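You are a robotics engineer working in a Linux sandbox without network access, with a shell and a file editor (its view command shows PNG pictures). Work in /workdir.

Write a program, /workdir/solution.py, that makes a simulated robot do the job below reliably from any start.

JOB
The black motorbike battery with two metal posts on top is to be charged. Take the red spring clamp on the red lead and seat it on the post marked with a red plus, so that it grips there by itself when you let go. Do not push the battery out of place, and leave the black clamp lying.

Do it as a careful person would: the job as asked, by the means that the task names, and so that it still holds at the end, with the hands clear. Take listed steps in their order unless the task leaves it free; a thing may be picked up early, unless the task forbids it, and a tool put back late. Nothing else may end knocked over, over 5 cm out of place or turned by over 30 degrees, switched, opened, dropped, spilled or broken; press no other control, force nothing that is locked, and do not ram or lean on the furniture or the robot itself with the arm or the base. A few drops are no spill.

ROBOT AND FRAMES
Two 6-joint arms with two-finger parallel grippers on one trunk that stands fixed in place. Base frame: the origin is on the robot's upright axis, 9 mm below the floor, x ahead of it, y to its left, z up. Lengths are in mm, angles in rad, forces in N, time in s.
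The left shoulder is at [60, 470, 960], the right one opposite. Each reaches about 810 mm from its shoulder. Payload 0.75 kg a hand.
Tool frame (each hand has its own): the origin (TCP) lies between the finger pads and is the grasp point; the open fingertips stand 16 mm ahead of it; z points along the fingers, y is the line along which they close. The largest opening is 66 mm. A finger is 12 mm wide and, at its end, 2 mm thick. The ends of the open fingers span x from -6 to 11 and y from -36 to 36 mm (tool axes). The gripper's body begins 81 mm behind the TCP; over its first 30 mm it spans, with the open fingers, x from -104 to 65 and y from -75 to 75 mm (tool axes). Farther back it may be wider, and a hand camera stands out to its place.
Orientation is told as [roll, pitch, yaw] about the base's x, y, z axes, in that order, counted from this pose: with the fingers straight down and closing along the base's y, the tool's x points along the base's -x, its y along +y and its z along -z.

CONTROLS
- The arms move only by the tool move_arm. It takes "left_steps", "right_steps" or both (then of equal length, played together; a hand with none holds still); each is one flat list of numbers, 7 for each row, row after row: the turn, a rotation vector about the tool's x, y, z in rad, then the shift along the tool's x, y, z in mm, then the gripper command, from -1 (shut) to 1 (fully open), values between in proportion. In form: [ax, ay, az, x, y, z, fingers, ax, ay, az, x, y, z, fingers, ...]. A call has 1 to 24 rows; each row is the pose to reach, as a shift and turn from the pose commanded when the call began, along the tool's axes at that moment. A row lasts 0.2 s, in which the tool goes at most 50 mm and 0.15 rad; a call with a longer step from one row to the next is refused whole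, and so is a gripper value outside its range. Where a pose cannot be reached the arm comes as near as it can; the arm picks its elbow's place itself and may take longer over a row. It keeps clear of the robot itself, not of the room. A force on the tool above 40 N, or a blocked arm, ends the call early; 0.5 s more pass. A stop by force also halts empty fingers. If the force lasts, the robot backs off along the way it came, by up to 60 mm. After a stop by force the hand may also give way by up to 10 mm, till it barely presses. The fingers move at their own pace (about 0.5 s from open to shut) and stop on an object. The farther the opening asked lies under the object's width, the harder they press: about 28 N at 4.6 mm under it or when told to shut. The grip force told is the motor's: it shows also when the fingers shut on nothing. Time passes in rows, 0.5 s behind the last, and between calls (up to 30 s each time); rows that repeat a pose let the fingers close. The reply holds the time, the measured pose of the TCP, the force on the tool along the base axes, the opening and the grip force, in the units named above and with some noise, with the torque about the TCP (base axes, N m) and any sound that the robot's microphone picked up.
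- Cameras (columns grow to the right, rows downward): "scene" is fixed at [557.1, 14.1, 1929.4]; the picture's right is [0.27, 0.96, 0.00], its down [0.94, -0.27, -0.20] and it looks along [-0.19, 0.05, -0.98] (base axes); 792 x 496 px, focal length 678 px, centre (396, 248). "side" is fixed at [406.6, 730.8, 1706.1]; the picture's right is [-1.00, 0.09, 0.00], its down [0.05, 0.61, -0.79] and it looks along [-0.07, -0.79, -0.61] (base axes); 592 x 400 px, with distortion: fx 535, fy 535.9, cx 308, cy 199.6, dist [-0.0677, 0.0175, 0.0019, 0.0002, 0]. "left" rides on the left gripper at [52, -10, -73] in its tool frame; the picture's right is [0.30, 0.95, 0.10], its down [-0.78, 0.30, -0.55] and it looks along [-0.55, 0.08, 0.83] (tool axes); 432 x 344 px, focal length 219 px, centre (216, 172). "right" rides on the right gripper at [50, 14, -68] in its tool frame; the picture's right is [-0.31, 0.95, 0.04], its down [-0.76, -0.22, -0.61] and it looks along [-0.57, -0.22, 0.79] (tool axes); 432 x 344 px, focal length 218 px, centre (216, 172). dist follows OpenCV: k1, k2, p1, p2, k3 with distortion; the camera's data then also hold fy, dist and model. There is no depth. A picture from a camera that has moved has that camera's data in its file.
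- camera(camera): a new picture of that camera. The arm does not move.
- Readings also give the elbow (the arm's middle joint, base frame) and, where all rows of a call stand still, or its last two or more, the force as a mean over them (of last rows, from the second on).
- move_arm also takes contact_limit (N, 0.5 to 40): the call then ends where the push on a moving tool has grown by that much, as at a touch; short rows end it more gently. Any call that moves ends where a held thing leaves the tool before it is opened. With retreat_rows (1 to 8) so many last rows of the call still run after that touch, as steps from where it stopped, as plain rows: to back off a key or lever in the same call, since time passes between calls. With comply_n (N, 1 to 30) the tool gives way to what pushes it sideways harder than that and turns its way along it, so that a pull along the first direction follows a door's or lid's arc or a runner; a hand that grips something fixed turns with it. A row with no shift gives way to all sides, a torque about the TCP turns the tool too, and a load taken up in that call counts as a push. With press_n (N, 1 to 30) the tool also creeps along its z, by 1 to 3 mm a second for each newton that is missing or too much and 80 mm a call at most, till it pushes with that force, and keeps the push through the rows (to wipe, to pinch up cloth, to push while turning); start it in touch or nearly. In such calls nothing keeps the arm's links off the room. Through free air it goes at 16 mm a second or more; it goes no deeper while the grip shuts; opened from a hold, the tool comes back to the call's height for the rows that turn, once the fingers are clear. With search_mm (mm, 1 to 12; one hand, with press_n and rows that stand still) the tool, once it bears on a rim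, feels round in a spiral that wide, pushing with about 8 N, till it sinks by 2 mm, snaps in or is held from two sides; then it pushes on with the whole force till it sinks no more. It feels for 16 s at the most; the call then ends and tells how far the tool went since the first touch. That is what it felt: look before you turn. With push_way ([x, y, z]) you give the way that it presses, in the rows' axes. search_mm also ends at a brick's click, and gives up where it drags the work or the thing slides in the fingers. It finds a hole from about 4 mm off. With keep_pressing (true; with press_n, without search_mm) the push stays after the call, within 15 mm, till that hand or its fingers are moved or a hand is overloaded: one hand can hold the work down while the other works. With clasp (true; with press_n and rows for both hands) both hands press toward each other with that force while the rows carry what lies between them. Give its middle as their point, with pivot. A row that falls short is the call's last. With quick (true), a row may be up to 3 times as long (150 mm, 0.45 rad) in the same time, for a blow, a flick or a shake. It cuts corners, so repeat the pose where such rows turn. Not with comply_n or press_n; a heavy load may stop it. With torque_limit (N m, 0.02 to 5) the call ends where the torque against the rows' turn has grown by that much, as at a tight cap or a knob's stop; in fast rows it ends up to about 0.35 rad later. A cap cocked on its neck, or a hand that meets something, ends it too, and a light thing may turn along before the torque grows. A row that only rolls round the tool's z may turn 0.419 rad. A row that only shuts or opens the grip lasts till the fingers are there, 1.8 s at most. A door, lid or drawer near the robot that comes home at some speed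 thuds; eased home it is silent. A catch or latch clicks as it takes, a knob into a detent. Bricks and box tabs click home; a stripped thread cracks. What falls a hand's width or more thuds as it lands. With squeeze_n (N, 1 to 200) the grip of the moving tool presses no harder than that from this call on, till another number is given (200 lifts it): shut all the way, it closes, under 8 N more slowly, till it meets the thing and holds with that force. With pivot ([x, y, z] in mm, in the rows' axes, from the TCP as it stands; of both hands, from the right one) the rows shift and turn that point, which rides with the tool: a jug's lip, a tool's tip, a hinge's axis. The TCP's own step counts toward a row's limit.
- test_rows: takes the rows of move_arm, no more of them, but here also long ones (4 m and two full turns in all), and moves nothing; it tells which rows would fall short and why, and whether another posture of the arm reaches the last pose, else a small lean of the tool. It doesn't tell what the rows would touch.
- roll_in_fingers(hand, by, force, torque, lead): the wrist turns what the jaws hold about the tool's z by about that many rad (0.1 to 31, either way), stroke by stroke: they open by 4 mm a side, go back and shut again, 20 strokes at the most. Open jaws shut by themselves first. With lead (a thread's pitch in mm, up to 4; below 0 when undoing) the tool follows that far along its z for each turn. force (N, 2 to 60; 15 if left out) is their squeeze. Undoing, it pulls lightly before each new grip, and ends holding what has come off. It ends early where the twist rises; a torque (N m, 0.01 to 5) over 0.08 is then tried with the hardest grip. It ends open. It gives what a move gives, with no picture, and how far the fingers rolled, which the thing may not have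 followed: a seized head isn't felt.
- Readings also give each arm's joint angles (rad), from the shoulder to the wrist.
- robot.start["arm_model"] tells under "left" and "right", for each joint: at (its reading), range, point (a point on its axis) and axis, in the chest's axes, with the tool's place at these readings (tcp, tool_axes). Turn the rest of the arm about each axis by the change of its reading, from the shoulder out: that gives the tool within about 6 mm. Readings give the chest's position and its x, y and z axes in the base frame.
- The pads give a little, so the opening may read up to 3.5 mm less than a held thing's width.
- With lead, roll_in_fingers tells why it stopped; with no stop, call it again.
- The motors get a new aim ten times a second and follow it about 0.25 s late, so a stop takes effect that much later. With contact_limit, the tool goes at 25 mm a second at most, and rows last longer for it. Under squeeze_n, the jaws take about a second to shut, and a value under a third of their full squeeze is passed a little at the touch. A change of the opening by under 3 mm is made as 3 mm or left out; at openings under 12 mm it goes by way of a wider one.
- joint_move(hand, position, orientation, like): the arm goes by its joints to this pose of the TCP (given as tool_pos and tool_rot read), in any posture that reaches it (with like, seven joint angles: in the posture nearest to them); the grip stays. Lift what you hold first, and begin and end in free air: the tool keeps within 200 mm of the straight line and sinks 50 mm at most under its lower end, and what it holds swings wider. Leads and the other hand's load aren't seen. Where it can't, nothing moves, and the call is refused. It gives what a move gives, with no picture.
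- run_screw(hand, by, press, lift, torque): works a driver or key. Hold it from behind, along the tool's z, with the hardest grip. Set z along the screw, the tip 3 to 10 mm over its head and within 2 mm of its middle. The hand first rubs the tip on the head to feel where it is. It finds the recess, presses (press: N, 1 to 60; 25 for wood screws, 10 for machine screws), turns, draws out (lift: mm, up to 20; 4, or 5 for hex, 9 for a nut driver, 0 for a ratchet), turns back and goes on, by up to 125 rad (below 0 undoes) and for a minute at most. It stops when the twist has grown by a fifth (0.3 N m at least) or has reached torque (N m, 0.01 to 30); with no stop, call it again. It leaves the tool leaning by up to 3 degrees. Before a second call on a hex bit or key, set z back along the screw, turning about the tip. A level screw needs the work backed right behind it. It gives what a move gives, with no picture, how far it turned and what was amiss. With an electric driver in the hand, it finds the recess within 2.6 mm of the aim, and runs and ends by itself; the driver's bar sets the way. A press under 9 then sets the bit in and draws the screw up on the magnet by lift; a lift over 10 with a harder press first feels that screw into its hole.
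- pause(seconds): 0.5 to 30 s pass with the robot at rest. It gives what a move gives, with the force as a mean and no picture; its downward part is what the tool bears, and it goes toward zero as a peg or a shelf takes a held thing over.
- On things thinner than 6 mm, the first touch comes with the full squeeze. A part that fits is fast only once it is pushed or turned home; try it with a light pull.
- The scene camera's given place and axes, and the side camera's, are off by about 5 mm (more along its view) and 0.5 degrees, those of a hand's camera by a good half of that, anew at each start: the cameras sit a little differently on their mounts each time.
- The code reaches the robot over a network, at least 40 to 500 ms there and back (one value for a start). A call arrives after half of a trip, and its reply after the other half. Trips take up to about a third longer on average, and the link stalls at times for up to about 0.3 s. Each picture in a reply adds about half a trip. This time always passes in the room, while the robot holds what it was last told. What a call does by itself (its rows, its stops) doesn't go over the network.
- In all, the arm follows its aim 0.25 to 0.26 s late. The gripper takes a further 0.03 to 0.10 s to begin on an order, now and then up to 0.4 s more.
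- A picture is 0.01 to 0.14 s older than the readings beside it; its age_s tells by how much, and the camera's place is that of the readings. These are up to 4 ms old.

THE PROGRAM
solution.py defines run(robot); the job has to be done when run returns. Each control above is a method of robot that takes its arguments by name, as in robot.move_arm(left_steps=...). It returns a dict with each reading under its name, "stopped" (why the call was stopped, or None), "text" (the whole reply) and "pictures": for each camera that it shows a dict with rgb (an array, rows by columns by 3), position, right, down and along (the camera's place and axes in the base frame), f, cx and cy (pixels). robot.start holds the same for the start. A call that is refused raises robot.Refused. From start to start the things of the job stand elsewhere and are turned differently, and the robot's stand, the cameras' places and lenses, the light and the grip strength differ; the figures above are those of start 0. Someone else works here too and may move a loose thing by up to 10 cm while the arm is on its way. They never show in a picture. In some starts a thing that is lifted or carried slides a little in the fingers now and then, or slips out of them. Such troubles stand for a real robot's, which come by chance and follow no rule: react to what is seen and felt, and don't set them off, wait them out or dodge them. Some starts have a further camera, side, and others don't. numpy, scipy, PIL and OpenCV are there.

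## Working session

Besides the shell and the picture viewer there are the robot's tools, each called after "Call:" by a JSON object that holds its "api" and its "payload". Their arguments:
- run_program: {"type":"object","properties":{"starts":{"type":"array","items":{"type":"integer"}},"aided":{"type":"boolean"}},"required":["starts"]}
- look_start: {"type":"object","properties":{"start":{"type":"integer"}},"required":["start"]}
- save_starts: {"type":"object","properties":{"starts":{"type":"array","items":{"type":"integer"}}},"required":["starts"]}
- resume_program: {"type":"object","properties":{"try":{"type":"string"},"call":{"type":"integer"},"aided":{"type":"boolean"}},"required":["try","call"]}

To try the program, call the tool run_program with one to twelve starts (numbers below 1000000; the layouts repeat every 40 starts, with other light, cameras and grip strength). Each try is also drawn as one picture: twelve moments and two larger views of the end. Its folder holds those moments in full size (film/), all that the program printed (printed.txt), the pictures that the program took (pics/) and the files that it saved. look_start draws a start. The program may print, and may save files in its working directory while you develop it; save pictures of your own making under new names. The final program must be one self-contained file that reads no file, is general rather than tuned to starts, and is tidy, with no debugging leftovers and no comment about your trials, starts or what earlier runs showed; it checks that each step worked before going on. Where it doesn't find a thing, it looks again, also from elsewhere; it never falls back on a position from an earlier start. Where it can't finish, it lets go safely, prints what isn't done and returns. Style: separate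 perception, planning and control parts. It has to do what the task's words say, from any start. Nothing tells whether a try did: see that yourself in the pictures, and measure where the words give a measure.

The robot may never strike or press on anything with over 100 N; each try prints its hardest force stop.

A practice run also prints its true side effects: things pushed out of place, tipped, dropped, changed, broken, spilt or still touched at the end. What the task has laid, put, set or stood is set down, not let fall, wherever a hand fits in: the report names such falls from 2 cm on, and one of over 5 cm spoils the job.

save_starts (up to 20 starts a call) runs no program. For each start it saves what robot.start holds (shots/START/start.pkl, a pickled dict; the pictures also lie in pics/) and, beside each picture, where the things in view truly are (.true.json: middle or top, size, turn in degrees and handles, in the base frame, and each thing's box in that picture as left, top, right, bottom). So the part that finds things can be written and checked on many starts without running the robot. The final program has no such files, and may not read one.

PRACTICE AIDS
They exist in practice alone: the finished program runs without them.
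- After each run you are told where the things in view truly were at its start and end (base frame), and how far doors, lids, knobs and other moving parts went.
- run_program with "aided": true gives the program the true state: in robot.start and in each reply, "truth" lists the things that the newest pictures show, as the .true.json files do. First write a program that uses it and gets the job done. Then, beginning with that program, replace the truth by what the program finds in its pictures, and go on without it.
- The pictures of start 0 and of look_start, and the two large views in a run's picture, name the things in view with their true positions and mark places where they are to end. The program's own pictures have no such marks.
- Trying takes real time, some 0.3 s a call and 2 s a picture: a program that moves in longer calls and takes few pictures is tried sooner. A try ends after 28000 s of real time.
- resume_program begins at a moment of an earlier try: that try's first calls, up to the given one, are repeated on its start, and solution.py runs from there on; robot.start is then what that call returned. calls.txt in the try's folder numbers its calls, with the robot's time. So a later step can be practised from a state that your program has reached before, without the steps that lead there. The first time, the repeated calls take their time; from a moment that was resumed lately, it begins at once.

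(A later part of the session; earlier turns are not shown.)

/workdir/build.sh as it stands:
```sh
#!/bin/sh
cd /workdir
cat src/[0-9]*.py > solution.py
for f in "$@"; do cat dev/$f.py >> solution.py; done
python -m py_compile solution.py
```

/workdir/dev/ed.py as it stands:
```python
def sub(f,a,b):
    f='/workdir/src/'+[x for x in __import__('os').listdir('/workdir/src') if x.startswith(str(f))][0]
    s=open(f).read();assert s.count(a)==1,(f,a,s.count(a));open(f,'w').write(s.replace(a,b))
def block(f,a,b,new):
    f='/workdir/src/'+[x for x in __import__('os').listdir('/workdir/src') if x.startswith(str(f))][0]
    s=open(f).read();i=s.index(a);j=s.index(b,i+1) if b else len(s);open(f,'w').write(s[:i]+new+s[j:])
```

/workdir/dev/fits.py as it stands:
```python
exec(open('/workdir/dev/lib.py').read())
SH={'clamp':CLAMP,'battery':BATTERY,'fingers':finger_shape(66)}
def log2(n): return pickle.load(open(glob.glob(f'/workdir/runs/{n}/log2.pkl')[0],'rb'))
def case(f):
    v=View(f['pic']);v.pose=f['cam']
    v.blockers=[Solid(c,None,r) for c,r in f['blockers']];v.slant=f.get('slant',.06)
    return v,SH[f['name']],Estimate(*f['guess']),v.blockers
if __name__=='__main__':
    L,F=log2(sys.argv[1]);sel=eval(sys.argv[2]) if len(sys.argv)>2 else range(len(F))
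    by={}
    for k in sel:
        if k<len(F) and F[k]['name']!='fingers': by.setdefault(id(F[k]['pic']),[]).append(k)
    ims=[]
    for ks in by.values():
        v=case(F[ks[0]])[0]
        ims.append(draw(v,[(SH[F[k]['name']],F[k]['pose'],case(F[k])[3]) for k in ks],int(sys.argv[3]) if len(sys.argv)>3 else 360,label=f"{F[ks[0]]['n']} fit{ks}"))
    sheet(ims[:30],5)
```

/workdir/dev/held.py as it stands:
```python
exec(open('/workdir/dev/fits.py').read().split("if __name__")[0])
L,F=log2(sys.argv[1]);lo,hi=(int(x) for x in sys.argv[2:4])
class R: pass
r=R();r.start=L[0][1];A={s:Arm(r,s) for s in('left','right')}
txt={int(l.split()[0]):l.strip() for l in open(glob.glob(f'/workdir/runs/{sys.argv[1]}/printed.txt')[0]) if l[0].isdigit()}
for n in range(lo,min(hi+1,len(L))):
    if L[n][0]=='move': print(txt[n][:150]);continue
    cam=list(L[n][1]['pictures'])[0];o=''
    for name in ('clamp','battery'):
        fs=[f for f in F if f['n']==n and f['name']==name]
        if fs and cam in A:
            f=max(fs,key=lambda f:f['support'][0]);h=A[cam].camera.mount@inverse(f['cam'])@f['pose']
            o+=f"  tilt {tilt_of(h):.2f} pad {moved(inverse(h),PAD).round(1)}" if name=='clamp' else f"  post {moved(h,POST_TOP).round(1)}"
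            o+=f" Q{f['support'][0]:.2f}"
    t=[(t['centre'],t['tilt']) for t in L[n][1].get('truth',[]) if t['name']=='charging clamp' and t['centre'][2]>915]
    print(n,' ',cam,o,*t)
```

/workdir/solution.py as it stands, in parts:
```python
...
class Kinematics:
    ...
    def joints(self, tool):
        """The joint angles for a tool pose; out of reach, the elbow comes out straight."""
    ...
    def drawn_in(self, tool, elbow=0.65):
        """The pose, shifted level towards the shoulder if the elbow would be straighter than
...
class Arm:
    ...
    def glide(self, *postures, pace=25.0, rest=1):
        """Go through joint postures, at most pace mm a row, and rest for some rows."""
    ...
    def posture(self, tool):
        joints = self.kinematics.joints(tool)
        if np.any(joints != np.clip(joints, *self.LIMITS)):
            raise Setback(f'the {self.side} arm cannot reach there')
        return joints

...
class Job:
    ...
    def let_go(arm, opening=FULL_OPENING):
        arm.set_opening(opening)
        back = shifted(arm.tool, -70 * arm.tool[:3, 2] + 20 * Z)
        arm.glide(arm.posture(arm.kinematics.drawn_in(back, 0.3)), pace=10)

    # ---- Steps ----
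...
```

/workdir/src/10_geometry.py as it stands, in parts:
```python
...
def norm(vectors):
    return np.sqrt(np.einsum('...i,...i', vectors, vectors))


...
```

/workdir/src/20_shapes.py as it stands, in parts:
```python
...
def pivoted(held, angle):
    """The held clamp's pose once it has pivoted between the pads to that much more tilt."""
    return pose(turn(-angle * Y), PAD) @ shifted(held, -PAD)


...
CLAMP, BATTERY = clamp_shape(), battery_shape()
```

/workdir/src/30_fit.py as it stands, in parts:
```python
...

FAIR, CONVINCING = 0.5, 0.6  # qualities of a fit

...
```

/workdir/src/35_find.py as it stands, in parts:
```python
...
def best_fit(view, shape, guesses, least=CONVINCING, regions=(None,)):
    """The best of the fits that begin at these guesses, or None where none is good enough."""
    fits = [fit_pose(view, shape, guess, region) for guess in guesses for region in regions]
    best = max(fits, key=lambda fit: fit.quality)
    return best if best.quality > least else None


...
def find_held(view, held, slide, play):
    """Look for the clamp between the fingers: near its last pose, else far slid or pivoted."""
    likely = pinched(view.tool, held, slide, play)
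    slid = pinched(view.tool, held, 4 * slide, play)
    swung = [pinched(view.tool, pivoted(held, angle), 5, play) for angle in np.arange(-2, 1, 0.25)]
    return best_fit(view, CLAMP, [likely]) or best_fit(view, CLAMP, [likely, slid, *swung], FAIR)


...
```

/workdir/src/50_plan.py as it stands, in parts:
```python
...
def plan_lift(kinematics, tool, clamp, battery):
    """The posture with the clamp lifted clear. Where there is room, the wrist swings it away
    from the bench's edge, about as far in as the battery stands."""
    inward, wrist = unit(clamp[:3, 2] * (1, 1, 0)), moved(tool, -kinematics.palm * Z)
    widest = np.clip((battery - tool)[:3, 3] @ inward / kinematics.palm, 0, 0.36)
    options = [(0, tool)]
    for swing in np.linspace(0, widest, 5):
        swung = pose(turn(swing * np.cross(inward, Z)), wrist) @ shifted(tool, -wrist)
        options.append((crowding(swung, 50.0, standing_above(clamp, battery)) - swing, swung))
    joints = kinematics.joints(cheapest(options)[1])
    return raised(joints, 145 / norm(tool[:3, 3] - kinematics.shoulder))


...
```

View /tmp/a.png

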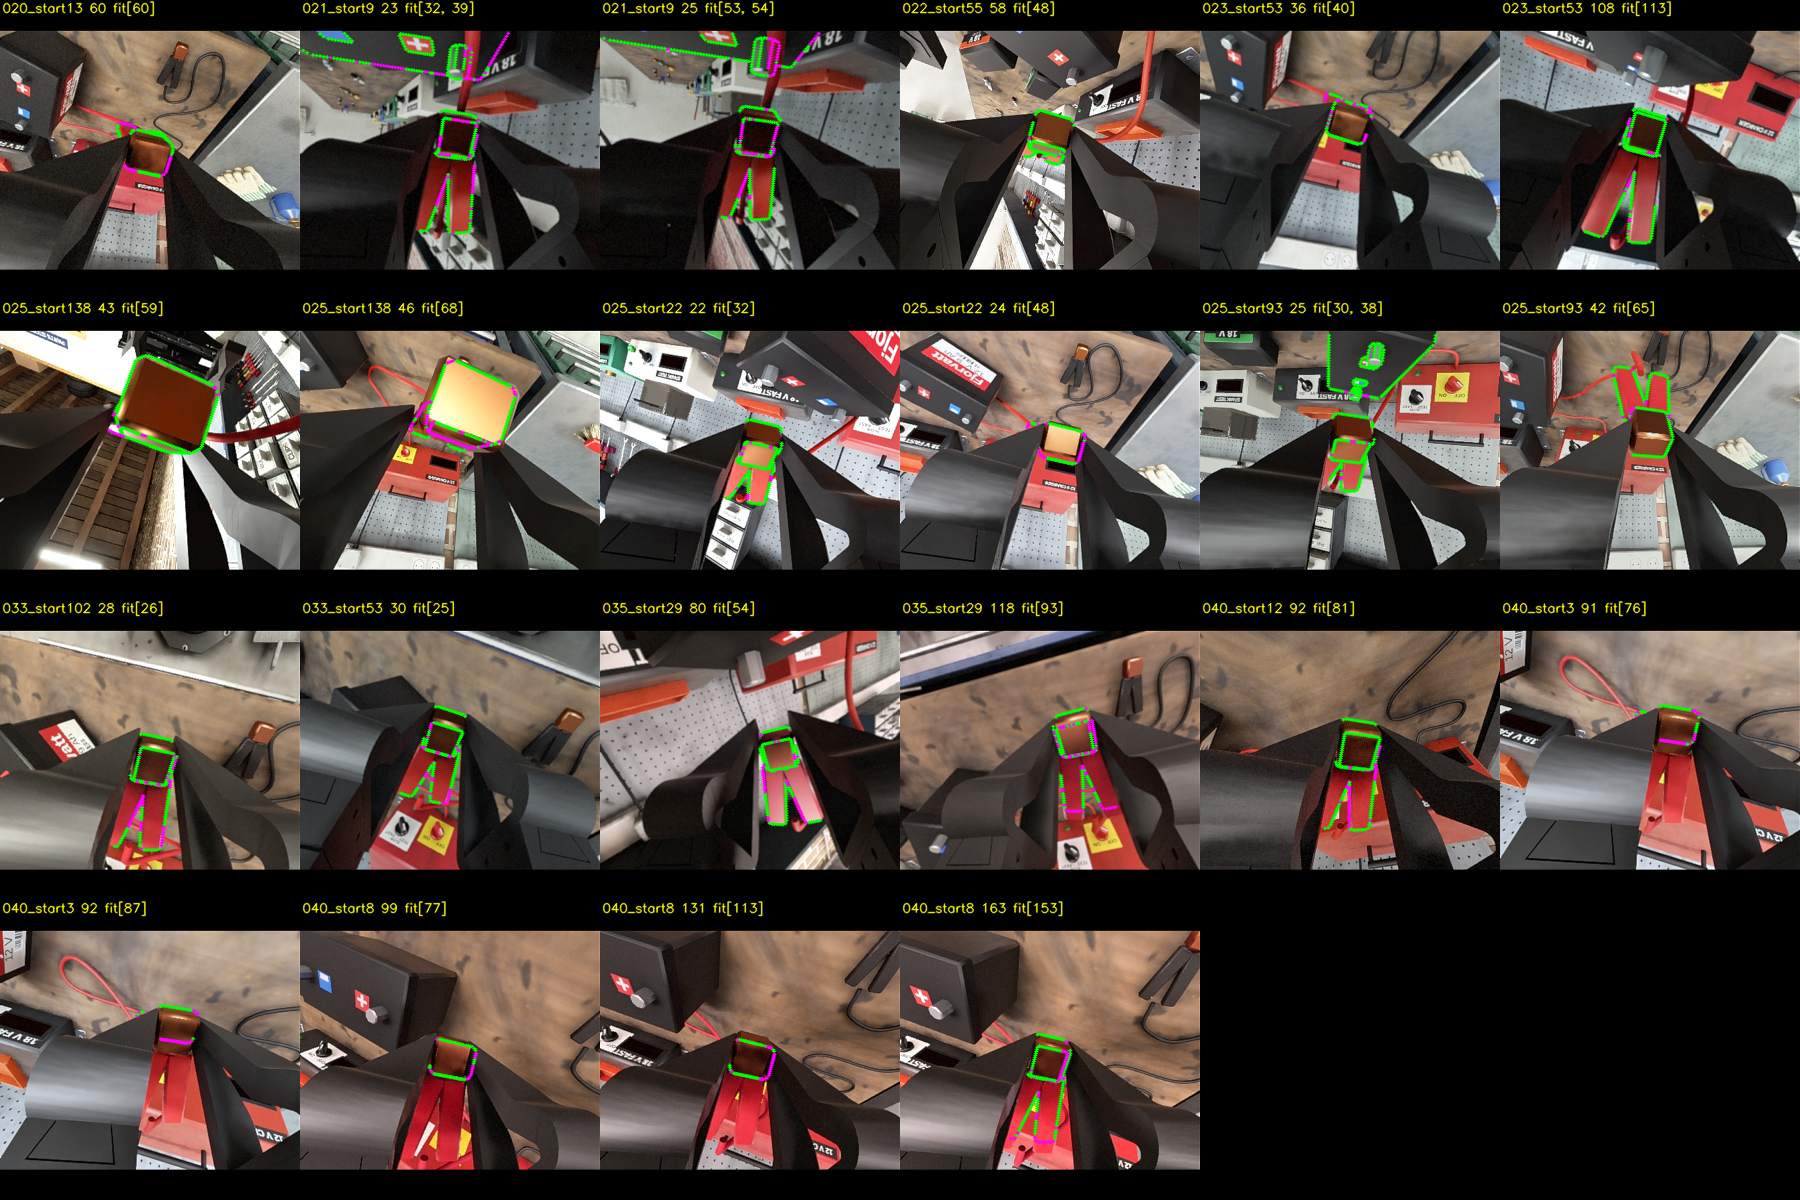

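```bash
cd /workdir && python - <<'E'
exec(open('dev/ed.py').read())
sub(30,"FAIR, CONVINCING = 0.5, 0.6  # qualities of a fit","FAINT, FAIR, CONVINCING = 0.42, 0.5, 0.6  # qualities of a fit")
sub(35,'''    """Look for the clamp between the fingers: near its last pose, else far slid or pivoted."""''','''    """Look for the clamp between the fingers: near its last pose, where it may show only faintly
    against the red charger, or else pivoted far away from it."""''')
sub(35,"""    return best_fit(view, CLAMP, [likely]) or best_fit(view, CLAMP, [likely, slid, *swung], FAIR)
""","""    return (best_fit(view, CLAMP, [likely]) or best_fit(view, CLAMP, [likely, slid], FAINT)
            or best_fit(view, CLAMP, swung, FAIR))
""")
sub(50,'''    from the bench's edge, about as far in as the battery stands."""''','''    from the bench's edge, though no farther in than the battery stands."""''')
sub(50,"""    widest = np.clip((battery - tool)[:3, 3] @ inward / kinematics.palm, 0, 0.36)
    options = [(0, tool)]
    for swing in np.linspace(0, widest, 5):
""","""    way_in = min((battery - tool)[:3, 3] @ inward, (clamp - tool)[:3, 3] @ inward + 35)
    options = [(0, tool)]
    for swing in np.linspace(0, np.clip(way_in / kinematics.palm, 0, 0.4), 5):
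""")
E
./build.sh; cat dev/t_plan3.py | head -40; cat dev/lib.py | head -40
```

```text
__name__='x';exec(open('t_find.py').read())
class R: pass
for s in range(20):
    r=R();r.start=shot(s);B,C=truth(s);t=time.time();J=Job(r)
    c,(a,g)=plan_pick_up(J.arms,C,B);t=time.time()-t;H=inverse(Grasp(g.on_jaw,g.tilt).pose);x=''
    pd=plan_put_down(a.kinematics,H,C,B)[0]
    if not g.on_jaw: c2,w=plan_handover(a.kinematics,J.other(a).kinematics,H,C,B);x=f'{c2:.2f} {w[:3,3]}';a=J.other(a);H=inverse(TAKE_OVER.pose)
    c3,yaw=plan_seat(a.kinematics,H,B);T=plan_view(a.kinematics,a.camera,H,B,yaw,.8);S=on_post(B,yaw)@inverse(H)
    print(s,a.side,f'{c:.2f} {g.on_jaw} t{g.tilt:.2f} l{g.lean:.1f} seat {c3:.2f} h{heading(S[:3,2])*57.3:.0f}',a.kinematics.joints(S)[[2,4]],'view',a.kinematics.joints(T)[[2,4]],round(-np.arcsin(T[2,2]),1),'hover',round(hover_height(a.camera,H)),f'put {pd:.1f}',x,round(t,1),[round(float(a.camera.trust),2) for a in J.arms])
import glob,pickle,sys,json,time
for _f in sorted(glob.glob('/workdir/src/[0-9]*.py')): exec(compile(open(_f).read(),_f,'exec'))
from PIL import Image
np.set_printoptions(precision=2,suppress=True,linewidth=200)
def TP(r,h): return pose(Rotation.from_euler('xyz', r[h + '_tool_rot']).as_matrix() @ FINGERS_DOWN, r[h + '_tool_pos'])
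def shot(s): return pickle.load(open(f'/workdir/shots/{s}/start.pkl','rb'))
def log(n): return pickle.load(open(glob.glob(f'/workdir/runs/{n}*/log.pkl' if '_' not in n else f'/workdir/runs/{n}/log.pkl')[0],'rb'))
def pics(n,cam):
    out={};last={}
    for i,(t,r) in enumerate(log(n)):
        last={**last,**r}
        if cam in r.get('pictures',{}): out[i]=(r['pictures'][cam],last)
    return out
def draw(view,items,size=400,pad=12,label='',box_=None):
    ols=[]
    for sh,w,*b in items:
        view.blockers=list(b[0]) if b else [];ols.append(Outline(view,sh,w))
    P=np.vstack([o.pixels for o in ols])
    if len(P)==0: P=np.array([[0,0],view.size])
    c=(P.min(0)+P.max(0))/2;r=(P.max(0)-P.min(0)).max()/2+pad
    if box_ is not None: c,r=np.array(box_[:2]),box_[2]
    k=size/2/r
    M=np.array([[k,0,size/2-k*c[0]],[0,k,size/2-k*c[1]]])
    im=cv2.warpAffine(((view.rgb/255)**.8*255).astype('u1'),M,(size,size),flags=cv2.INTER_CUBIC)
    for o in ols:
        if not len(o.pixels): continue
        off,f=o.measure(view,1.5)
        for p,g in zip(o.pixels,f&(abs(off)<1)):
            q=(M@[*p,1]*16).astype(int);cv2.circle(im,(int(q[0]),int(q[1])),18,(0,255,0) if g else (255,0,255),-1,cv2.LINE_AA,4)
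    cv2.putText(im,label,(2,12),0,.42,(255,255,0),1,cv2.LINE_AA)
    return im
def sheet(ims,cols,f='/tmp/a.png'):
    ims=list(ims)
    while len(ims)%cols: ims.append(ims[0]*0)
    Image.fromarray(np.vstack([np.hstack(ims[i:i+cols]) for i in range(0,len(ims),cols)])).save(f)
def calibrate(make,p0,sig,cases,iters=6,search=True):
    """cases: (view, guess, blockers, extra). Shared shape parameters, one pose a picture."""
    p=np.array(p0,float);sig=np.array(sig,float)
    W=[fit_pose(v,make(p,x),g,b).pose for v,g,b,x in cases]
    for it in range(iters):
```

```bash
cd /workdir && python - <<'E'
exec(open('dev/ed.py').read())
sub(50,"@ inward + 35)","@ inward + 85)")
E
./build.sh tail
```

```text
(no output)
```

Call:
{"api": "run_program", "payload": {"starts": [210,218,222,209,219,229,223,224,225,226,227,228]}}

```text
start 210: the program ran to its end; ended at 168 s after 67 calls; force stops 0; side effects: none; picture: runs/041_start210/film.png
truly, at the start (base frame, mm): charging clamp middle [509.0, 105.0, 896.0], turned -90.0 degrees; motorbike battery middle [498.0, -66.0, 956.0], turned -87.0 degrees; charging clamp middle [510.0, 225.0, 896.0], turned -90.0 degrees; battery pack middle [528.0, -288.0, 914.0], turned -72.0 degrees
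truly, at the end (base frame, mm): charging clamp middle [501.0, -120.0, 1068.0], turned -118.0 degrees; motorbike battery middle [498.0, -66.0, 956.0], turned -87.0 degrees; clean spark plug middle [527.0, -533.0, 898.0], turned -17.0 degrees; battery pack middle [528.0, -288.0, 914.0], turned -72.0 degrees; charging clamp middle [510.0, 225.0, 896.0], turned -90.0 degrees
truly, parts that move: battery charger switch turns from 0 (shut) to 90 (open) degrees: 0 at the start, 0 to 0 on the way, 0 at the end; charger mode dial turns from 0 (shut) to 90 (open) degrees: 0 at the start, 0 to 0 on the way, 0 at the end; electrics bench first drawer slides from 0 (shut) to 440 (open) mm: 0 at the start, 0 to 0 on the way, 0 at the end; electrics bench second drawer slides from 0 (shut) to 440 (open) mm: 0 at the start, 0 to 0 on the way, 0 at the end; electrics bench third drawer slides from 0 (shut) to 440 (open) mm: 0 at the start, 0 to 0 on the way, 0 at the end; tool pack charger switch turns from 0 (shut) to 90 (open) degrees: 0 at the start, 0 to 0 on the way, 0 at the end

start 218: the program ran to its end; ended at 175 s after 69 calls; force stops 0; side effects: none; picture: runs/041_start218/film.png
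truly, at the start (base frame, mm): charging clamp middle [498.0, 112.0, 897.0], turned -90.0 degrees; motorbike battery middle [521.0, -50.0, 958.0], turned -66.0 degrees; charging clamp middle [499.0, 232.0, 897.0], turned -90.0 degrees; battery pack middle [535.0, -290.0, 916.0], turned -83.0 degrees
truly, at the end (base frame, mm): charging clamp middle [543.0, -100.0, 1069.0], turned 154.0 degrees; motorbike battery middle [521.0, -51.0, 958.0], turned -66.0 degrees; clean spark plug middle [522.0, -525.0, 899.0], turned -7.0 degrees; battery pack middle [535.0, -290.0, 916.0], turned -83.0 degrees; charging clamp middle [499.0, 232.0, 897.0], turned -90.0 degrees; sooty spark plug middle [626.0, -590.0, 899.0], turned 20.0 degrees
truly, parts that move: charger mode dial turns from 0 (shut) to 90 (open) degrees: 0 at the start, 0 to 0 on the way, 0 at the end; battery charger switch turns from 0 (shut) to 90 (open) degrees: 0 at the start, 0 to 0 on the way, 0 at the end; electrics bench first drawer slides from 0 (shut) to 440 (open) mm: 0 at the start, 0 to 0 on the way, 0 at the end; electrics bench second drawer slides from 0 (shut) to 440 (open) mm: 87.4 at the start, 87.4 to 87.4 on the way, 87.4 at the end; tool pack charger switch turns from 0 (shut) to 90 (open) degrees: 0 at the start, 0 to 0 on the way, 0 at the end

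start 222: the program ran to its end; ended at 161 s after 73 calls; force stops 1, the hardest at 40 N; side effects: none; picture: runs/041_start222/film.png
truly, at the start (base frame, mm): charging clamp middle [404.0, 63.0, 891.0], turned -90.0 degrees; motorbike battery middle [500.0, -80.0, 954.0], turned -138.0 degrees; hand brush middle [435.0, 703.0, 922.0], turned -95.0 degrees; battery pack middle [424.0, -327.0, 909.0], turned -71.0 degrees; charging clamp middle [404.0, 183.0, 891.0], turned -90.0 degrees; black charging lead middle [496.0, 234.0, 887.0]; red charging lead middle [586.0, 16.0, 887.0]; battery pack middle [565.0, -332.0, 909.0], turned -126.0 degrees
truly, at the end (base frame, mm): charging clamp middle [451.0, -108.0, 1065.0], turned -123.0 degrees; motorbike battery middle [495.0, -76.0, 954.0], turned -137.0 degrees; battery pack middle [424.0, -327.0, 909.0], turned -71.0 degrees; hand brush middle [435.0, 703.0, 922.0], turned -95.0 degrees; clean spark plug middle [510.0, -530.0, 892.0], turned 0.0 degrees; sooty spark plug middle [533.0, -638.0, 892.0], turned 20.0 degrees; battery pack middle [565.0, -332.0, 909.0], turned -126.0 degrees; black charging lead middle [496.0, 234.0, 887.0]; charging clamp middle [404.0, 183.0, 891.0], turned -90.0 degrees
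truly, parts that move: charger mode dial turns from 0 (shut) to 90 (open) degrees: 0 at the start, 0 to 0 on the way, 0 at the end; battery charger switch turns from 0 (shut) to 90 (open) degrees: 0 at the start, 0 to 0 on the way, 0 at the end; electrics bench first drawer slides from 0 (shut) to 440 (open) mm: 0 at the start, 0 to 0 on the way, 0 at the end; electrics bench second drawer slides from 0 (shut) to 440 (open) mm: 0 at the start, 0 to 0 on the way, 0 at the end; tool pack charger switch turns from 0 (shut) to 90 (open) degrees: 0 at the start, 0 to 0 on the way, 0 at the end; electrics bench third drawer slides from 0 (shut) to 440 (open) mm: 0 at the start, 0 to 0 on the way, 0 at the end

start 209: the program ran to its end; ended at 83 s after 39 calls; force stops 0; side effects: none; picture: runs/041_start209/film.png
truly, at the start (base frame, mm): charging clamp middle [381.0, 222.0, 886.0], turned -90.0 degrees; motorbike battery middle [518.0, 60.0, 950.0], turned 34.0 degrees; charging clamp middle [380.0, 342.0, 886.0], turned -90.0 degrees; clean spark plug middle [445.0, -424.0, 887.0], turned 3.0 degrees; sooty spark plug middle [519.0, -502.0, 887.0], turned 26.0 degrees; black charging lead middle [511.0, 404.0, 882.0]; red charging lead middle [560.0, 175.0, 882.0]; charger mode dial middle [656.0, 184.0, 963.0], turned to 0.0 degrees (shut 0.0, open 90.0); battery charger switch middle [656.0, 257.0, 935.0], turned to 0.0 degrees (shut 0.0, open 90.0); battery pack middle [401.0, -162.0, 904.0], turned -114.0 degrees; spark plug tester switch middle [658.0, -463.0, 935.0], turned to 0.0 degrees (shut 0.0, open 90.0); spark plug tester test button middle [661.0, -543.0, 918.0], slid to -0.0 (shut 0.0, open 5.0)
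truly, at the end (base frame, mm): charging clamp middle [560.0, 84.0, 1063.0], turned -152.0 degrees; motorbike battery middle [518.0, 58.0, 950.0], turned 32.0 degrees; clean spark plug middle [445.0, -424.0, 887.0], turned 3.0 degrees; charging clamp middle [380.0, 342.0, 886.0], turned -90.0 degrees; sooty spark plug middle [519.0, -502.0, 887.0], turned 26.0 degrees; black charging lead middle [511.0, 404.0, 882.0]; battery pack middle [401.0, -162.0, 904.0], turned -114.0 degrees; spark plug tester switch middle [658.0, -463.0, 935.0], turned to 0.0 degrees (shut 0.0, open 90.0); spark plug tester test button middle [661.0, -543.0, 918.0], slid to -0.0 (shut 0.0, open 5.0)
truly, parts that move: charger mode dial turns from 0 (shut) to 90 (open) degrees: 0 at the start, 0 to 0 on the way, 0 at the end; battery charger switch turns from 0 (shut) to 90 (open) degrees: 0 at the start, 0 to 0 on the way, 0 at the end; spark plug tester switch turns from 0 (shut) to 90 (open) degrees: 0 at the start, 0 to 0 on the way, 0 at the end; spark plug tester test button slides from 0 (shut) to 5 (open) mm: -0 at the start, -0 to -0 on the way, -0 at the end; electrics bench first drawer slides from 0 (shut) to 440 (open) mm: 0 at the start, 0 to 0 on the way, 0 at the end; electrics bench second drawer slides from 0 (shut) to 440 (open) mm: 0 at the start, 0 to 0 on the way, 0 at the end; tool pack charger switch turns from 0 (shut) to 90 (open) degrees: 0 at the start, 0 to 0 on the way, 0 at the end; electrics bench third drawer slides from 0 (shut) to 440 (open) mm: 38.9 at the start, 38.9 to 38.9 on the way, 38.9 at the end

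start 219: the program ran to its end; ended at 69 s after 37 calls; force stops 0; side effects: none; picture: runs/041_start219/film.png
truly, at the start (base frame, mm): charging clamp middle [630.0, -325.0, 890.0], turned -134.0 degrees; motorbike battery middle [592.0, -558.0, 953.0], turned -68.0 degrees; battery pack middle [374.0, -628.0, 908.0], turned -135.0 degrees; battery pack middle [469.0, -725.0, 908.0], turned -87.0 degrees
truly, at the end (base frame, mm): charging clamp middle [605.0, -611.0, 1064.0], turned -80.0 degrees; motorbike battery middle [591.0, -558.0, 953.0], turned -68.0 degrees; battery pack middle [374.0, -628.0, 908.0], turned -135.0 degrees; battery pack middle [469.0, -725.0, 908.0], turned -87.0 degrees; red charging lead middle [686.0, -540.0, 963.0]
truly, parts that move: charger mode dial turns from 0 (shut) to 90 (open) degrees: 0 at the start, 0 to 0 on the way, 0 at the end; battery charger switch turns from 0 (shut) to 90 (open) degrees: 0 at the start, 0 to 0 on the way, 0 at the end; electrics bench first drawer slides from 0 (shut) to 440 (open) mm: 0 at the start, 0 to 0 on the way, 0 at the end; tool pack charger switch turns from 0 (shut) to 90 (open) degrees: 0 at the start, 0 to 0 on the way, 0 at the end; electrics bench second drawer slides from 0 (shut) to 440 (open) mm: 0 at the start, 0 to 0 on the way, 0 at the end; spark plug tester switch turns from 0 (shut) to 90 (open) degrees: 0 at the start, 0 to 0 on the way, 0 at the end; spark plug tester hood turns from 0 (shut) to 100 (open) degrees: -0 at the start, -0 to -0 on the way, -0 at the end; injectors drawer slides from 0 (shut) to 133 (open) mm: 0 at the start, 0 to 0 on the way, 0 at the end

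start 229: the program ran to its end; ended at 123 s after 65 calls; force stops 0; side effects: none; picture: runs/041_start229/film.png
truly, at the start (base frame, mm): charging clamp middle [532.0, -422.0, 891.0], turned -129.0 degrees; motorbike battery middle [514.0, -673.0, 954.0], turned -64.0 degrees
truly, at the end (base frame, mm): charging clamp middle [531.0, -725.0, 1065.0], turned -90.0 degrees; motorbike battery middle [513.0, -673.0, 954.0], turned -64.0 degrees; battery pack middle [311.0, -733.0, 910.0], turned -125.0 degrees; red charging lead middle [614.0, -642.0, 972.0]; charging clamp middle [607.0, -328.0, 891.0], turned -129.0 degrees
truly, parts that move: charger mode dial turns from 0 (shut) to 90 (open) degrees: 0 at the start, 0 to 0 on the way, 0 at the end; battery charger switch turns from 0 (shut) to 90 (open) degrees: 0 at the start, 0 to 0 on the way, 0 at the end; electrics bench first drawer slides from 0 (shut) to 440 (open) mm: 58.9 at the start, 58.9 to 58.9 on the way, 58.9 at the end; electrics bench second drawer slides from 0 (shut) to 440 (open) mm: 32.8 at the start, 32.8 to 32.8 on the way, 32.8 at the end; tool pack charger switch turns from 0 (shut) to 90 (open) degrees: 0 at the start, 0 to 0 on the way, 0 at the end; electrics bench third drawer slides from 0 (shut) to 440 (open) mm: 0 at the start, 0 to 0 on the way, 0 at the end; injectors drawer slides from 0 (shut) to 133 (open) mm: 25.7 at the start, 25.7 to 25.7 on the way, 25.7 at the end; clips drawer slides from 0 (shut) to 133 (open) mm: 0 at the start, 0 to 0 on the way, 0 at the end

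start 223: the program ran to its end; ended at 100 s after 45 calls; force stops 0; side effects: none; picture: runs/041_start223/film.png
truly, at the start (base frame, mm): charging clamp middle [514.0, 160.0, 891.0], turned -93.0 degrees; motorbike battery middle [591.0, -105.0, 952.0], turned -172.0 degrees; battery pack middle [527.0, -236.0, 910.0], turned -97.0 degrees; charging clamp middle [521.0, 280.0, 891.0], turned -93.0 degrees
truly, at the end (base frame, mm): charging clamp middle [538.0, -112.0, 1063.0], turned -116.0 degrees; motorbike battery middle [591.0, -104.0, 952.0], turned -172.0 degrees; clean spark plug middle [550.0, -393.0, 893.0], turned -22.0 degrees; charging clamp middle [521.0, 280.0, 891.0], turned -93.0 degrees; sooty spark plug middle [606.0, -547.0, 893.0], turned 17.0 degrees; battery pack middle [527.0, -236.0, 910.0], turned -97.0 degrees
truly, parts that move: charger mode dial turns from 0 (shut) to 90 (open) degrees: 0 at the start, 0 to 0 on the way, 0 at the end; battery charger switch turns from 0 (shut) to 90 (open) degrees: 0 at the start, 0 to 0 on the way, 0 at the end; electrics bench first drawer slides from 0 (shut) to 440 (open) mm: 0 at the start, 0 to 0 on the way, 0 at the end; electrics bench second drawer slides from 0 (shut) to 440 (open) mm: 0 at the start, 0 to 0 on the way, 0 at the end; electrics bench third drawer slides from 0 (shut) to 440 (open) mm: 0 at the start, 0 to 0 on the way, 0 at the end; tool pack charger switch turns from 0 (shut) to 90 (open) degrees: 0 at the start, 0 to 0 on the way, 0 at the end

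start 224: the program ran to its end; ended at 103 s after 47 calls; force stops 0; side effects: none; picture: runs/041_start224/film.png
truly, at the start (base frame, mm): charging clamp middle [432.0, 98.0, 892.0], turned -94.0 degrees; motorbike battery middle [497.0, -88.0, 953.0], turned 94.0 degrees; battery pack middle [419.0, -290.0, 911.0], turned -47.0 degrees; charging clamp middle [441.0, 217.0, 892.0], turned -94.0 degrees; battery pack middle [562.0, -313.0, 911.0], turned -67.0 degrees; clean spark plug middle [451.0, -459.0, 894.0], turned -8.0 degrees; red charging lead middle [599.0, 47.0, 888.0]; black charging lead middle [548.0, 271.0, 888.0]; tool pack charger switch middle [684.0, -237.0, 942.0], turned to 0.0 degrees (shut 0.0, open 90.0)
truly, at the end (base frame, mm): charging clamp middle [494.0, -34.0, 1064.0], turned -162.0 degrees; motorbike battery middle [497.0, -88.0, 953.0], turned 94.0 degrees; clean spark plug middle [451.0, -459.0, 894.0], turned -8.0 degrees; battery pack middle [419.0, -290.0, 911.0], turned -47.0 degrees; hand brush middle [509.0, 733.0, 924.0], turned -99.0 degrees; sooty spark plug middle [512.0, -611.0, 894.0], turned 16.0 degrees; charging clamp middle [441.0, 217.0, 892.0], turned -94.0 degrees; battery pack middle [562.0, -313.0, 911.0], turned -67.0 degrees; black charging lead middle [548.0, 271.0, 888.0]
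truly, parts that move: tool pack charger switch turns from 0 (shut) to 90 (open) degrees: 0 at the start, 0 to 0 on the way, 0 at the end; charger mode dial turns from 0 (shut) to 90 (open) degrees: 0 at the start, 0 to 0 on the way, 0 at the end; battery charger switch turns from 0 (shut) to 90 (open) degrees: 0 at the start, 0 to 0 on the way, 0 at the end; electrics bench first drawer slides from 0 (shut) to 440 (open) mm: 0 at the start, 0 to 0 on the way, 0 at the end; electrics bench second drawer slides from 0 (shut) to 440 (open) mm: 0 at the start, 0 to 0 on the way, 0 at the end; electrics bench third drawer slides from 0 (shut) to 440 (open) mm: 0 at the start, 0 to 0 on the way, 0 at the end

start 225: the program ran to its end; ended at 102 s after 60 calls; force stops 0; side effects: none; picture: runs/041_start225/film.png
truly, at the start (base frame, mm): charging clamp middle [527.0, -426.0, 885.0], turned -138.0 degrees; motorbike battery middle [396.0, -598.0, 945.0], turned -43.0 degrees; battery pack middle [253.0, -696.0, 903.0], turned 178.0 degrees; red charging lead middle [601.0, -581.0, 881.0]; charging clamp middle [616.0, -346.0, 885.0], turned -138.0 degrees; battery pack middle [315.0, -806.0, 903.0], turned -172.0 degrees; charger mode dial middle [682.0, -657.0, 962.0], turned to 0.0 degrees (shut 0.0, open 90.0); tool pack charger switch middle [476.0, -842.0, 934.0], turned to 0.0 degrees (shut 0.0, open 90.0)
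truly, at the end (base frame, mm): charging clamp middle [436.0, -635.0, 1057.0], turned -67.0 degrees; motorbike battery middle [396.0, -598.0, 945.0], turned -43.0 degrees; red charging lead middle [535.0, -611.0, 965.0]; battery pack middle [253.0, -696.0, 903.0], turned 178.0 degrees
truly, parts that move: charger mode dial turns from 0 (shut) to 90 (open) degrees: 0 at the start, 0 to 0 on the way, 0 at the end; tool pack charger switch turns from 0 (shut) to 90 (open) degrees: 0 at the start, 0 to 0 on the way, 0 at the end; battery charger switch turns from 0 (shut) to 90 (open) degrees: 0 at the start, 0 to 0 on the way, 0 at the end; electrics bench first drawer slides from 0 (shut) to 440 (open) mm: 0 at the start, 0 to 0 on the way, 0 at the end; electrics bench second drawer slides from 0 (shut) to 440 (open) mm: 0 at the start, 0 to 0 on the way, 0 at the end; electrics bench third drawer slides from 0 (shut) to 440 (open) mm: 33.5 at the start, 33.5 to 33.5 on the way, 33.5 at the end

start 226: the program ran to its end; ended at 84 s after 39 calls; force stops 0; side effects: none; picture: runs/041_start226/film.png
truly, at the start (base frame, mm): charging clamp middle [447.0, 74.0, 895.0], turned -96.0 degrees; motorbike battery middle [493.0, -32.0, 956.0], turned 158.0 degrees; charging clamp middle [459.0, 194.0, 895.0], turned -96.0 degrees; battery pack middle [435.0, -312.0, 914.0], turned -88.0 degrees
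truly, at the end (base frame, mm): charging clamp middle [443.0, -11.0, 1067.0], turned -111.0 degrees; motorbike battery middle [493.0, -32.0, 956.0], turned 158.0 degrees; clean spark plug middle [422.0, -543.0, 897.0], turned 57.0 degrees; battery pack middle [435.0, -312.0, 914.0], turned -88.0 degrees; battery pack middle [569.0, -332.0, 914.0], turned -58.0 degrees; sooty spark plug middle [535.0, -660.0, 897.0], turned -20.0 degrees; charging clamp middle [459.0, 194.0, 895.0], turned -96.0 degrees
truly, parts that move: charger mode dial turns from 0 (shut) to 90 (open) degrees: 0 at the start, 0 to 0 on the way, 0 at the end; battery charger switch turns from 0 (shut) to 90 (open) degrees: 0 at the start, 0 to 0 on the way, 0 at the end; electrics bench first drawer slides from 0 (shut) to 440 (open) mm: 29.2 at the start, 29.2 to 29.2 on the way, 29.2 at the end; electrics bench second drawer slides from 0 (shut) to 440 (open) mm: 0 at the start, 0 to 0 on the way, 0 at the end; tool pack charger switch turns from 0 (shut) to 90 (open) degrees: 0 at the start, 0 to 0 on the way, 0 at the end; electrics bench third drawer slides from 0 (shut) to 440 (open) mm: 0 at the start, 0 to 0 on the way, 0 at the end

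start 227: the program ran to its end; ended at 134 s after 61 calls; force stops 0; side effects: none; picture: runs/041_start227/film.png
truly, at the start (base frame, mm): charging clamp middle [416.0, 105.0, 882.0], turned -94.0 degrees; motorbike battery middle [403.0, -51.0, 942.0], turned 163.0 degrees; charging clamp middle [424.0, 225.0, 882.0], turned -94.0 degrees; battery pack middle [414.0, -294.0, 900.0], turned -123.0 degrees; screwdriver middle [367.0, 58.0, 746.0], turned -92.0 degrees; red charging lead middle [590.0, 49.0, 878.0]; battery pack middle [535.0, -307.0, 900.0], turned -102.0 degrees
truly, at the end (base frame, mm): charging clamp middle [352.0, -36.0, 1053.0], turned -126.0 degrees; motorbike battery middle [403.0, -51.0, 942.0], turned 163.0 degrees; sooty spark plug middle [449.0, -588.0, 883.0], turned 55.0 degrees; battery pack middle [414.0, -294.0, 900.0], turned -123.0 degrees; clean spark plug middle [508.0, -490.0, 883.0], turned -23.0 degrees; battery pack middle [535.0, -307.0, 900.0], turned -102.0 degrees; charging clamp middle [424.0, 225.0, 882.0], turned -94.0 degrees; spark plug tester switch middle [646.0, -596.0, 931.0], turned to 0.0 degrees (shut 0.0, open 90.0)
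truly, parts that move: spark plug tester switch turns from 0 (shut) to 90 (open) degrees: 0 at the start, 0 to 0 on the way, 0 at the end; electrics bench first drawer slides from 0 (shut) to 440 (open) mm: 68.8 at the start, 68.8 to 68.8 on the way, 68.8 at the end; charger mode dial turns from 0 (shut) to 90 (open) degrees: 0 at the start, 0 to 0 on the way, 0 at the end; battery charger switch turns from 0 (shut) to 90 (open) degrees: 0 at the start, 0 to 0 on the way, 0 at the end; electrics bench second drawer slides from 0 (shut) to 440 (open) mm: 70.2 at the start, 70.2 to 70.2 on the way, 70.2 at the end; tool pack charger switch turns from 0 (shut) to 90 (open) degrees: 0 at the start, 0 to 0 on the way, 0 at the end

start 228: the program ran to its end; ended at 101 s after 44 calls; force stops 0; side effects: none; picture: runs/041_start228/film.png
truly, at the start (base frame, mm): charging clamp middle [453.0, 231.0, 880.0], turned -97.0 degrees; motorbike battery middle [417.0, 110.0, 940.0], turned -91.0 degrees; charging clamp middle [467.0, 350.0, 880.0], turned -97.0 degrees; sooty spark plug middle [499.0, -480.0, 881.0], turned 13.0 degrees; clean spark plug middle [439.0, -319.0, 881.0], turned -44.0 degrees; tail lamp bulb middle [427.0, -733.0, 883.0], turned -37.0 degrees; black charging lead middle [592.0, 390.0, 876.0]; spark plug tester switch middle [644.0, -482.0, 929.0], turned to 0.0 degrees (shut 0.0, open 90.0); battery pack middle [423.0, -164.0, 898.0], turned -46.0 degrees; spark plug tester test button middle [638.0, -562.0, 912.0], slid to -0.0 (shut 0.0, open 5.0)
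truly, at the end (base frame, mm): charging clamp middle [417.0, 56.0, 1052.0], turned -115.0 degrees; motorbike battery middle [417.0, 110.0, 940.0], turned -91.0 degrees; sooty spark plug middle [499.0, -480.0, 881.0], turned 13.0 degrees; clean spark plug middle [439.0, -319.0, 881.0], turned -44.0 degrees; charging clamp middle [467.0, 350.0, 880.0], turned -97.0 degrees; tail lamp bulb middle [427.0, -733.0, 883.0], turned -37.0 degrees; spark plug tester switch middle [644.0, -482.0, 929.0], turned to 0.0 degrees (shut 0.0, open 90.0); battery pack middle [423.0, -164.0, 898.0], turned -46.0 degrees; spark plug tester test button middle [638.0, -562.0, 912.0], slid to -0.0 (shut 0.0, open 5.0); black charging lead middle [592.0, 390.0, 876.0]
truly, parts that move: spark plug tester switch turns from 0 (shut) to 90 (open) degrees: 0 at the start, 0 to 0 on the way, 0 at the end; spark plug tester test button slides from 0 (shut) to 5 (open) mm: -0 at the start, -0 to -0 on the way, -0 at the end; charger mode dial turns from 0 (shut) to 90 (open) degrees: 0 at the start, 0 to 0 on the way, 0 at the end; battery charger switch turns from 0 (shut) to 90 (open) degrees: 0 at the start, 0 to 0 on the way, 0 at the end; electrics bench first drawer slides from 0 (shut) to 440 (open) mm: 45.1 at the start, 45.1 to 45.1 on the way, 45.1 at the end; tool pack charger switch turns from 0 (shut) to 90 (open) degrees: 0 at the start, 0 to 0 on the way, 0 at the end; electrics bench third drawer slides from 0 (shut) to 440 (open) mm: 0 at the start, 0 to 0 on the way, 0 at the end
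```

```bash
cd /workdir && export OMP_NUM_THREADS=1 OPENBLAS_NUM_THREADS=1; cp -r src keep/src_041; for d in runs/041_*; do echo $d snaps $(grep -c "^[0-9].* snap" $d/printed.txt) $(grep -h "Setback\|grips\|Not done" $d/printed.txt | cut -c1-90); done; n=$(grep "^[0-9].*stopped" runs/041_start222/printed.txt | head -1 | cut -d' ' -f1); python dev/held.py 041_start222 $((n-7)) $((n+8)) | cut -c1-150
```

```text
runs/041_start209 snaps 1 The red clamp grips the plus post.
runs/041_start210 snaps 1 The red clamp grips the plus post.
runs/041_start218 snaps 1 The red clamp grips the plus post.
runs/041_start219 snaps 1 The red clamp grips the plus post.
runs/041_start222 snaps 1 Setback: the left arm: stopped in row 5 (left hand): the held thing left the tool; the com Setback: the left arm: stopped in row 3 (left hand): the force on the tool passed its limi The red clamp grips the plus post.
runs/041_start223 snaps 1 The red clamp grips the plus post.
runs/041_start224 snaps 1 The red clamp grips the plus post.
runs/041_start225 snaps 1 Setback: the right arm: stopped in row 6 (right hand): the held thing left the tool; the c The red clamp grips the plus post.
runs/041_start226 snaps 1 The red clamp grips the plus post.
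runs/041_start227 snaps 1 Setback: the left arm: stopped in row 7 (left hand): the held thing left the tool; the com The red clamp grips the plus post.
runs/041_start228 snaps 1 The red clamp grips the plus post.
runs/041_start229 snaps 1 Setback: the right arm: stopped in row 6 (right hand): the held thing left the tool; the c The red clamp grips the plus post.
10 l take_hold>settle 23.3 [379.2, 72.6, 926.9] e,w 0.73 1.672 F [-0.7, 2.1, 3.5] gap 42.0
11   left   tilt 0.23 pad [26.4 -1.5  8. ] Q0.92
12 l take_hold>settle 26.1 [378.5, 71.9, 904.5] e,w 0.8 1.587 F [4.2, -3.6, 5.8] gap 42.0
13   left   tilt 0.22 pad [ 4.3 -0.6  9.1] Q0.92
14 l pick_up>take_hold>set_opening 28.1 [378.2, 72.1, 904.3] e,w 0.8 1.592 F [-10.99, 11.57, 1.82] gap 21.4
15 l pick_up>lift 29.5 [377.0, 73.9, 915.6] e,w 0.75 1.653 F [-11.7, 13.6, -7.1] gap 21.4
16   left   tilt 0.25 pad [ 3.7 -0.2  9.2] Q0.90
17 l pick_up>lift 32.1 [417.7, 72.4, 986.3] e,w 0.75 1.515 F [6.9, -6.8, 4.7] gap 0.0 stopped in row 5 (left hand): the held thing left the tool; the 
18 l recover>let_go>set_opening 33.8 [416.9, 72.6, 986.2] e,w 0.75 1.518 F [-4.62, 4.2, -1.8] gap 41.8
19 l recover>let_go 36.6 [416.4, 83.9, 1079.6] e,w 0.3 1.89 F [-22.6, 21.1, -15.4] gap 41.8
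20 l run>recover>set_opening 38.2 [416.1, 83.7, 1079.6] e,w 0.3 1.888 F [-19.41, 18.49, -13.35] gap 65.8
21 l park>travel 44.4 [321.9, 473.3, 1208.2] e,w 1.36 1.66 F [10.5, -0.8, 14.1] gap 65.8
22 l park>travel 45.2 [321.9, 473.3, 1208.2] e,w 1.36 1.66 F [10.03, -1.23, 13.58] gap 65.8
23   scene 
24   scene 
25 l approach>travel 53.4 [355.1, 102.6, 1054.8] e,w 0.66 1.897 F [-19.0, 18.83, -12.26] gap 65.8
```

```bash
cd /workdir && export OMP_NUM_THREADS=1 OPENBLAS_NUM_THREADS=1; n=$(grep "^[0-9].*passed its" runs/041_start222/printed.txt | head -1 | cut -d' ' -f1); python dev/held.py 041_start222 $((n-4)) $((n+10)) | cut -c1-150; grep "Setback.*passed" runs/041_start222/printed.txt; echo; python - <<'E'
import re,glob,ast,numpy as np,collections
W=collections.defaultdict(list)
for f in glob.glob('/workdir/runs/0[34]*/printed.txt'):
    if '/032' in f or '/030' in f or '/031' in f: continue
    for l in open(f):
        m=re.match(r'\d+ [lr] (\S+) .* e,w (\S+) .* F (\[.*?\])',l)
        if m and 'press' not in l:
            F=np.linalg.norm(ast.literal_eval(m.group(3)))
            if F>30: W[m.group(1)].append((round(F),float(m.group(2))))
for k,v in W.items(): print(k,sorted(v)[::-1][:8])
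E
```

```text
39   left   tilt 0.19 pad [ 3.2 -0.4  7.7] Q0.61
40 l draw_slack>travel 78.2 [497.3, 130.3, 1100.8] e,w 0.98 1.438 F [5.1, -8.5, 4.7] gap 21.4
41 l draw_slack>travel 81.4 [455.2, 54.9, 1174.3] e,w 1.14 1.401 F [1.44, -3.14, 4.96] gap 21.4
42 l attempt>draw_slack 86.2 [446.7, 73.7, 1250.0] e,w 1.03 1.395 F [13.5, -24.5, -20.3] gap 21.3
43 l attempt>draw_slack 87.3 [445.6, 74.5, 1249.3] e,w 1.05 1.396 F [-5.8, 13.1, -6.5] gap 21.3 stopped in row 3 (left hand): the force on the tool pa
44   left   tilt 0.21 pad [ 3.  -0.2  7.5] Q0.89
45 l draw_slack>travel 89.9 [455.4, 51.5, 1177.8] e,w 1.13 1.396 F [1.73, -3.62, 5.9] gap 21.3
46 l attempt>draw_slack 94.7 [446.1, 77.8, 1259.6] e,w 1.03 1.398 F [10.9, -18.1, -19.7] gap 21.3
47 l attempt>draw_slack 97.0 [456.0, 53.0, 1178.9] e,w 1.13 1.4 F [0.2, -3.0, 4.9] gap 21.2
48 l draw_slack>travel 99.2 [450.5, 67.1, 1233.4] e,w 1.04 1.396 F [1.88, -4.39, -6.76] gap 21.2
49   scene 
50   left   tilt 0.21 pad [ 2.9 -0.2  7.6] Q0.91
51 l find_post>travel 106.6 [440.2, -20.9, 1106.5] e,w 0.84 1.033 F [-8.6, 25.8, -10.3] gap 21.1
52 l find_post>travel 109.4 [404.3, -75.7, 1088.3] e,w 0.77 0.895 F [-7.92, 28.38, -11.85] gap 21.0
53   left   tilt -0.01 pad [3.5 0.1 7.1] Q0.87  post [20.2  5.3 97.3] Q0.96
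Setback: the left arm: stopped in row 3 (left hand): the force on the tool passed its limit at 40 N (the readings are from after the stop); the commanded pose is now the measured one.

recover>let_go [(35, 0.3), (34, 0.39), (34, 0.3), (33, 0.55)]
pick_up>take_hold>set_opening [(31, 0.63), (30, 0.65)]
attempt>draw_slack [(35, 1.03), (34, 1.03)]
find_post>travel [(32, 0.77)]
pick_up>lift [(34, 0.46)]
```

```bash
cd /workdir && python - <<'E'
exec(open('dev/ed.py').read())
sub(90,"""        arm.glide(arm.posture(arm.kinematics.drawn_in(back, 0.3)), pace=10)
""","""        elbow = np.clip(arm.kinematics.joints(arm.tool)[2] - 0.25, 0.3, 0.55)
        arm.glide(arm.posture(arm.kinematics.drawn_in(back, elbow)), pace=10)
""")
E
./build.sh; awk 'length>100' solution.py | wc -l; grep -n "truth\|pickle\|open(\|print(" solution.py; python -m pyflakes solution.py 2>&1 | head -5; tail -3 solution.py; md5sum solution.py
```

```text
0
1366:                print('The red clamp grips the plus post.')
1370:                print(f'Setback: {setback}.')
1374:            print(f'Setback: {latest}.')
1375:        print('Not done: the red clamp is not seated on the plus post.')
python3.13: No module named pyflakes

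def run(robot):
    Job(robot).run()
dfe58037e9ec16b0dc492a13317e567c  solution.py
```

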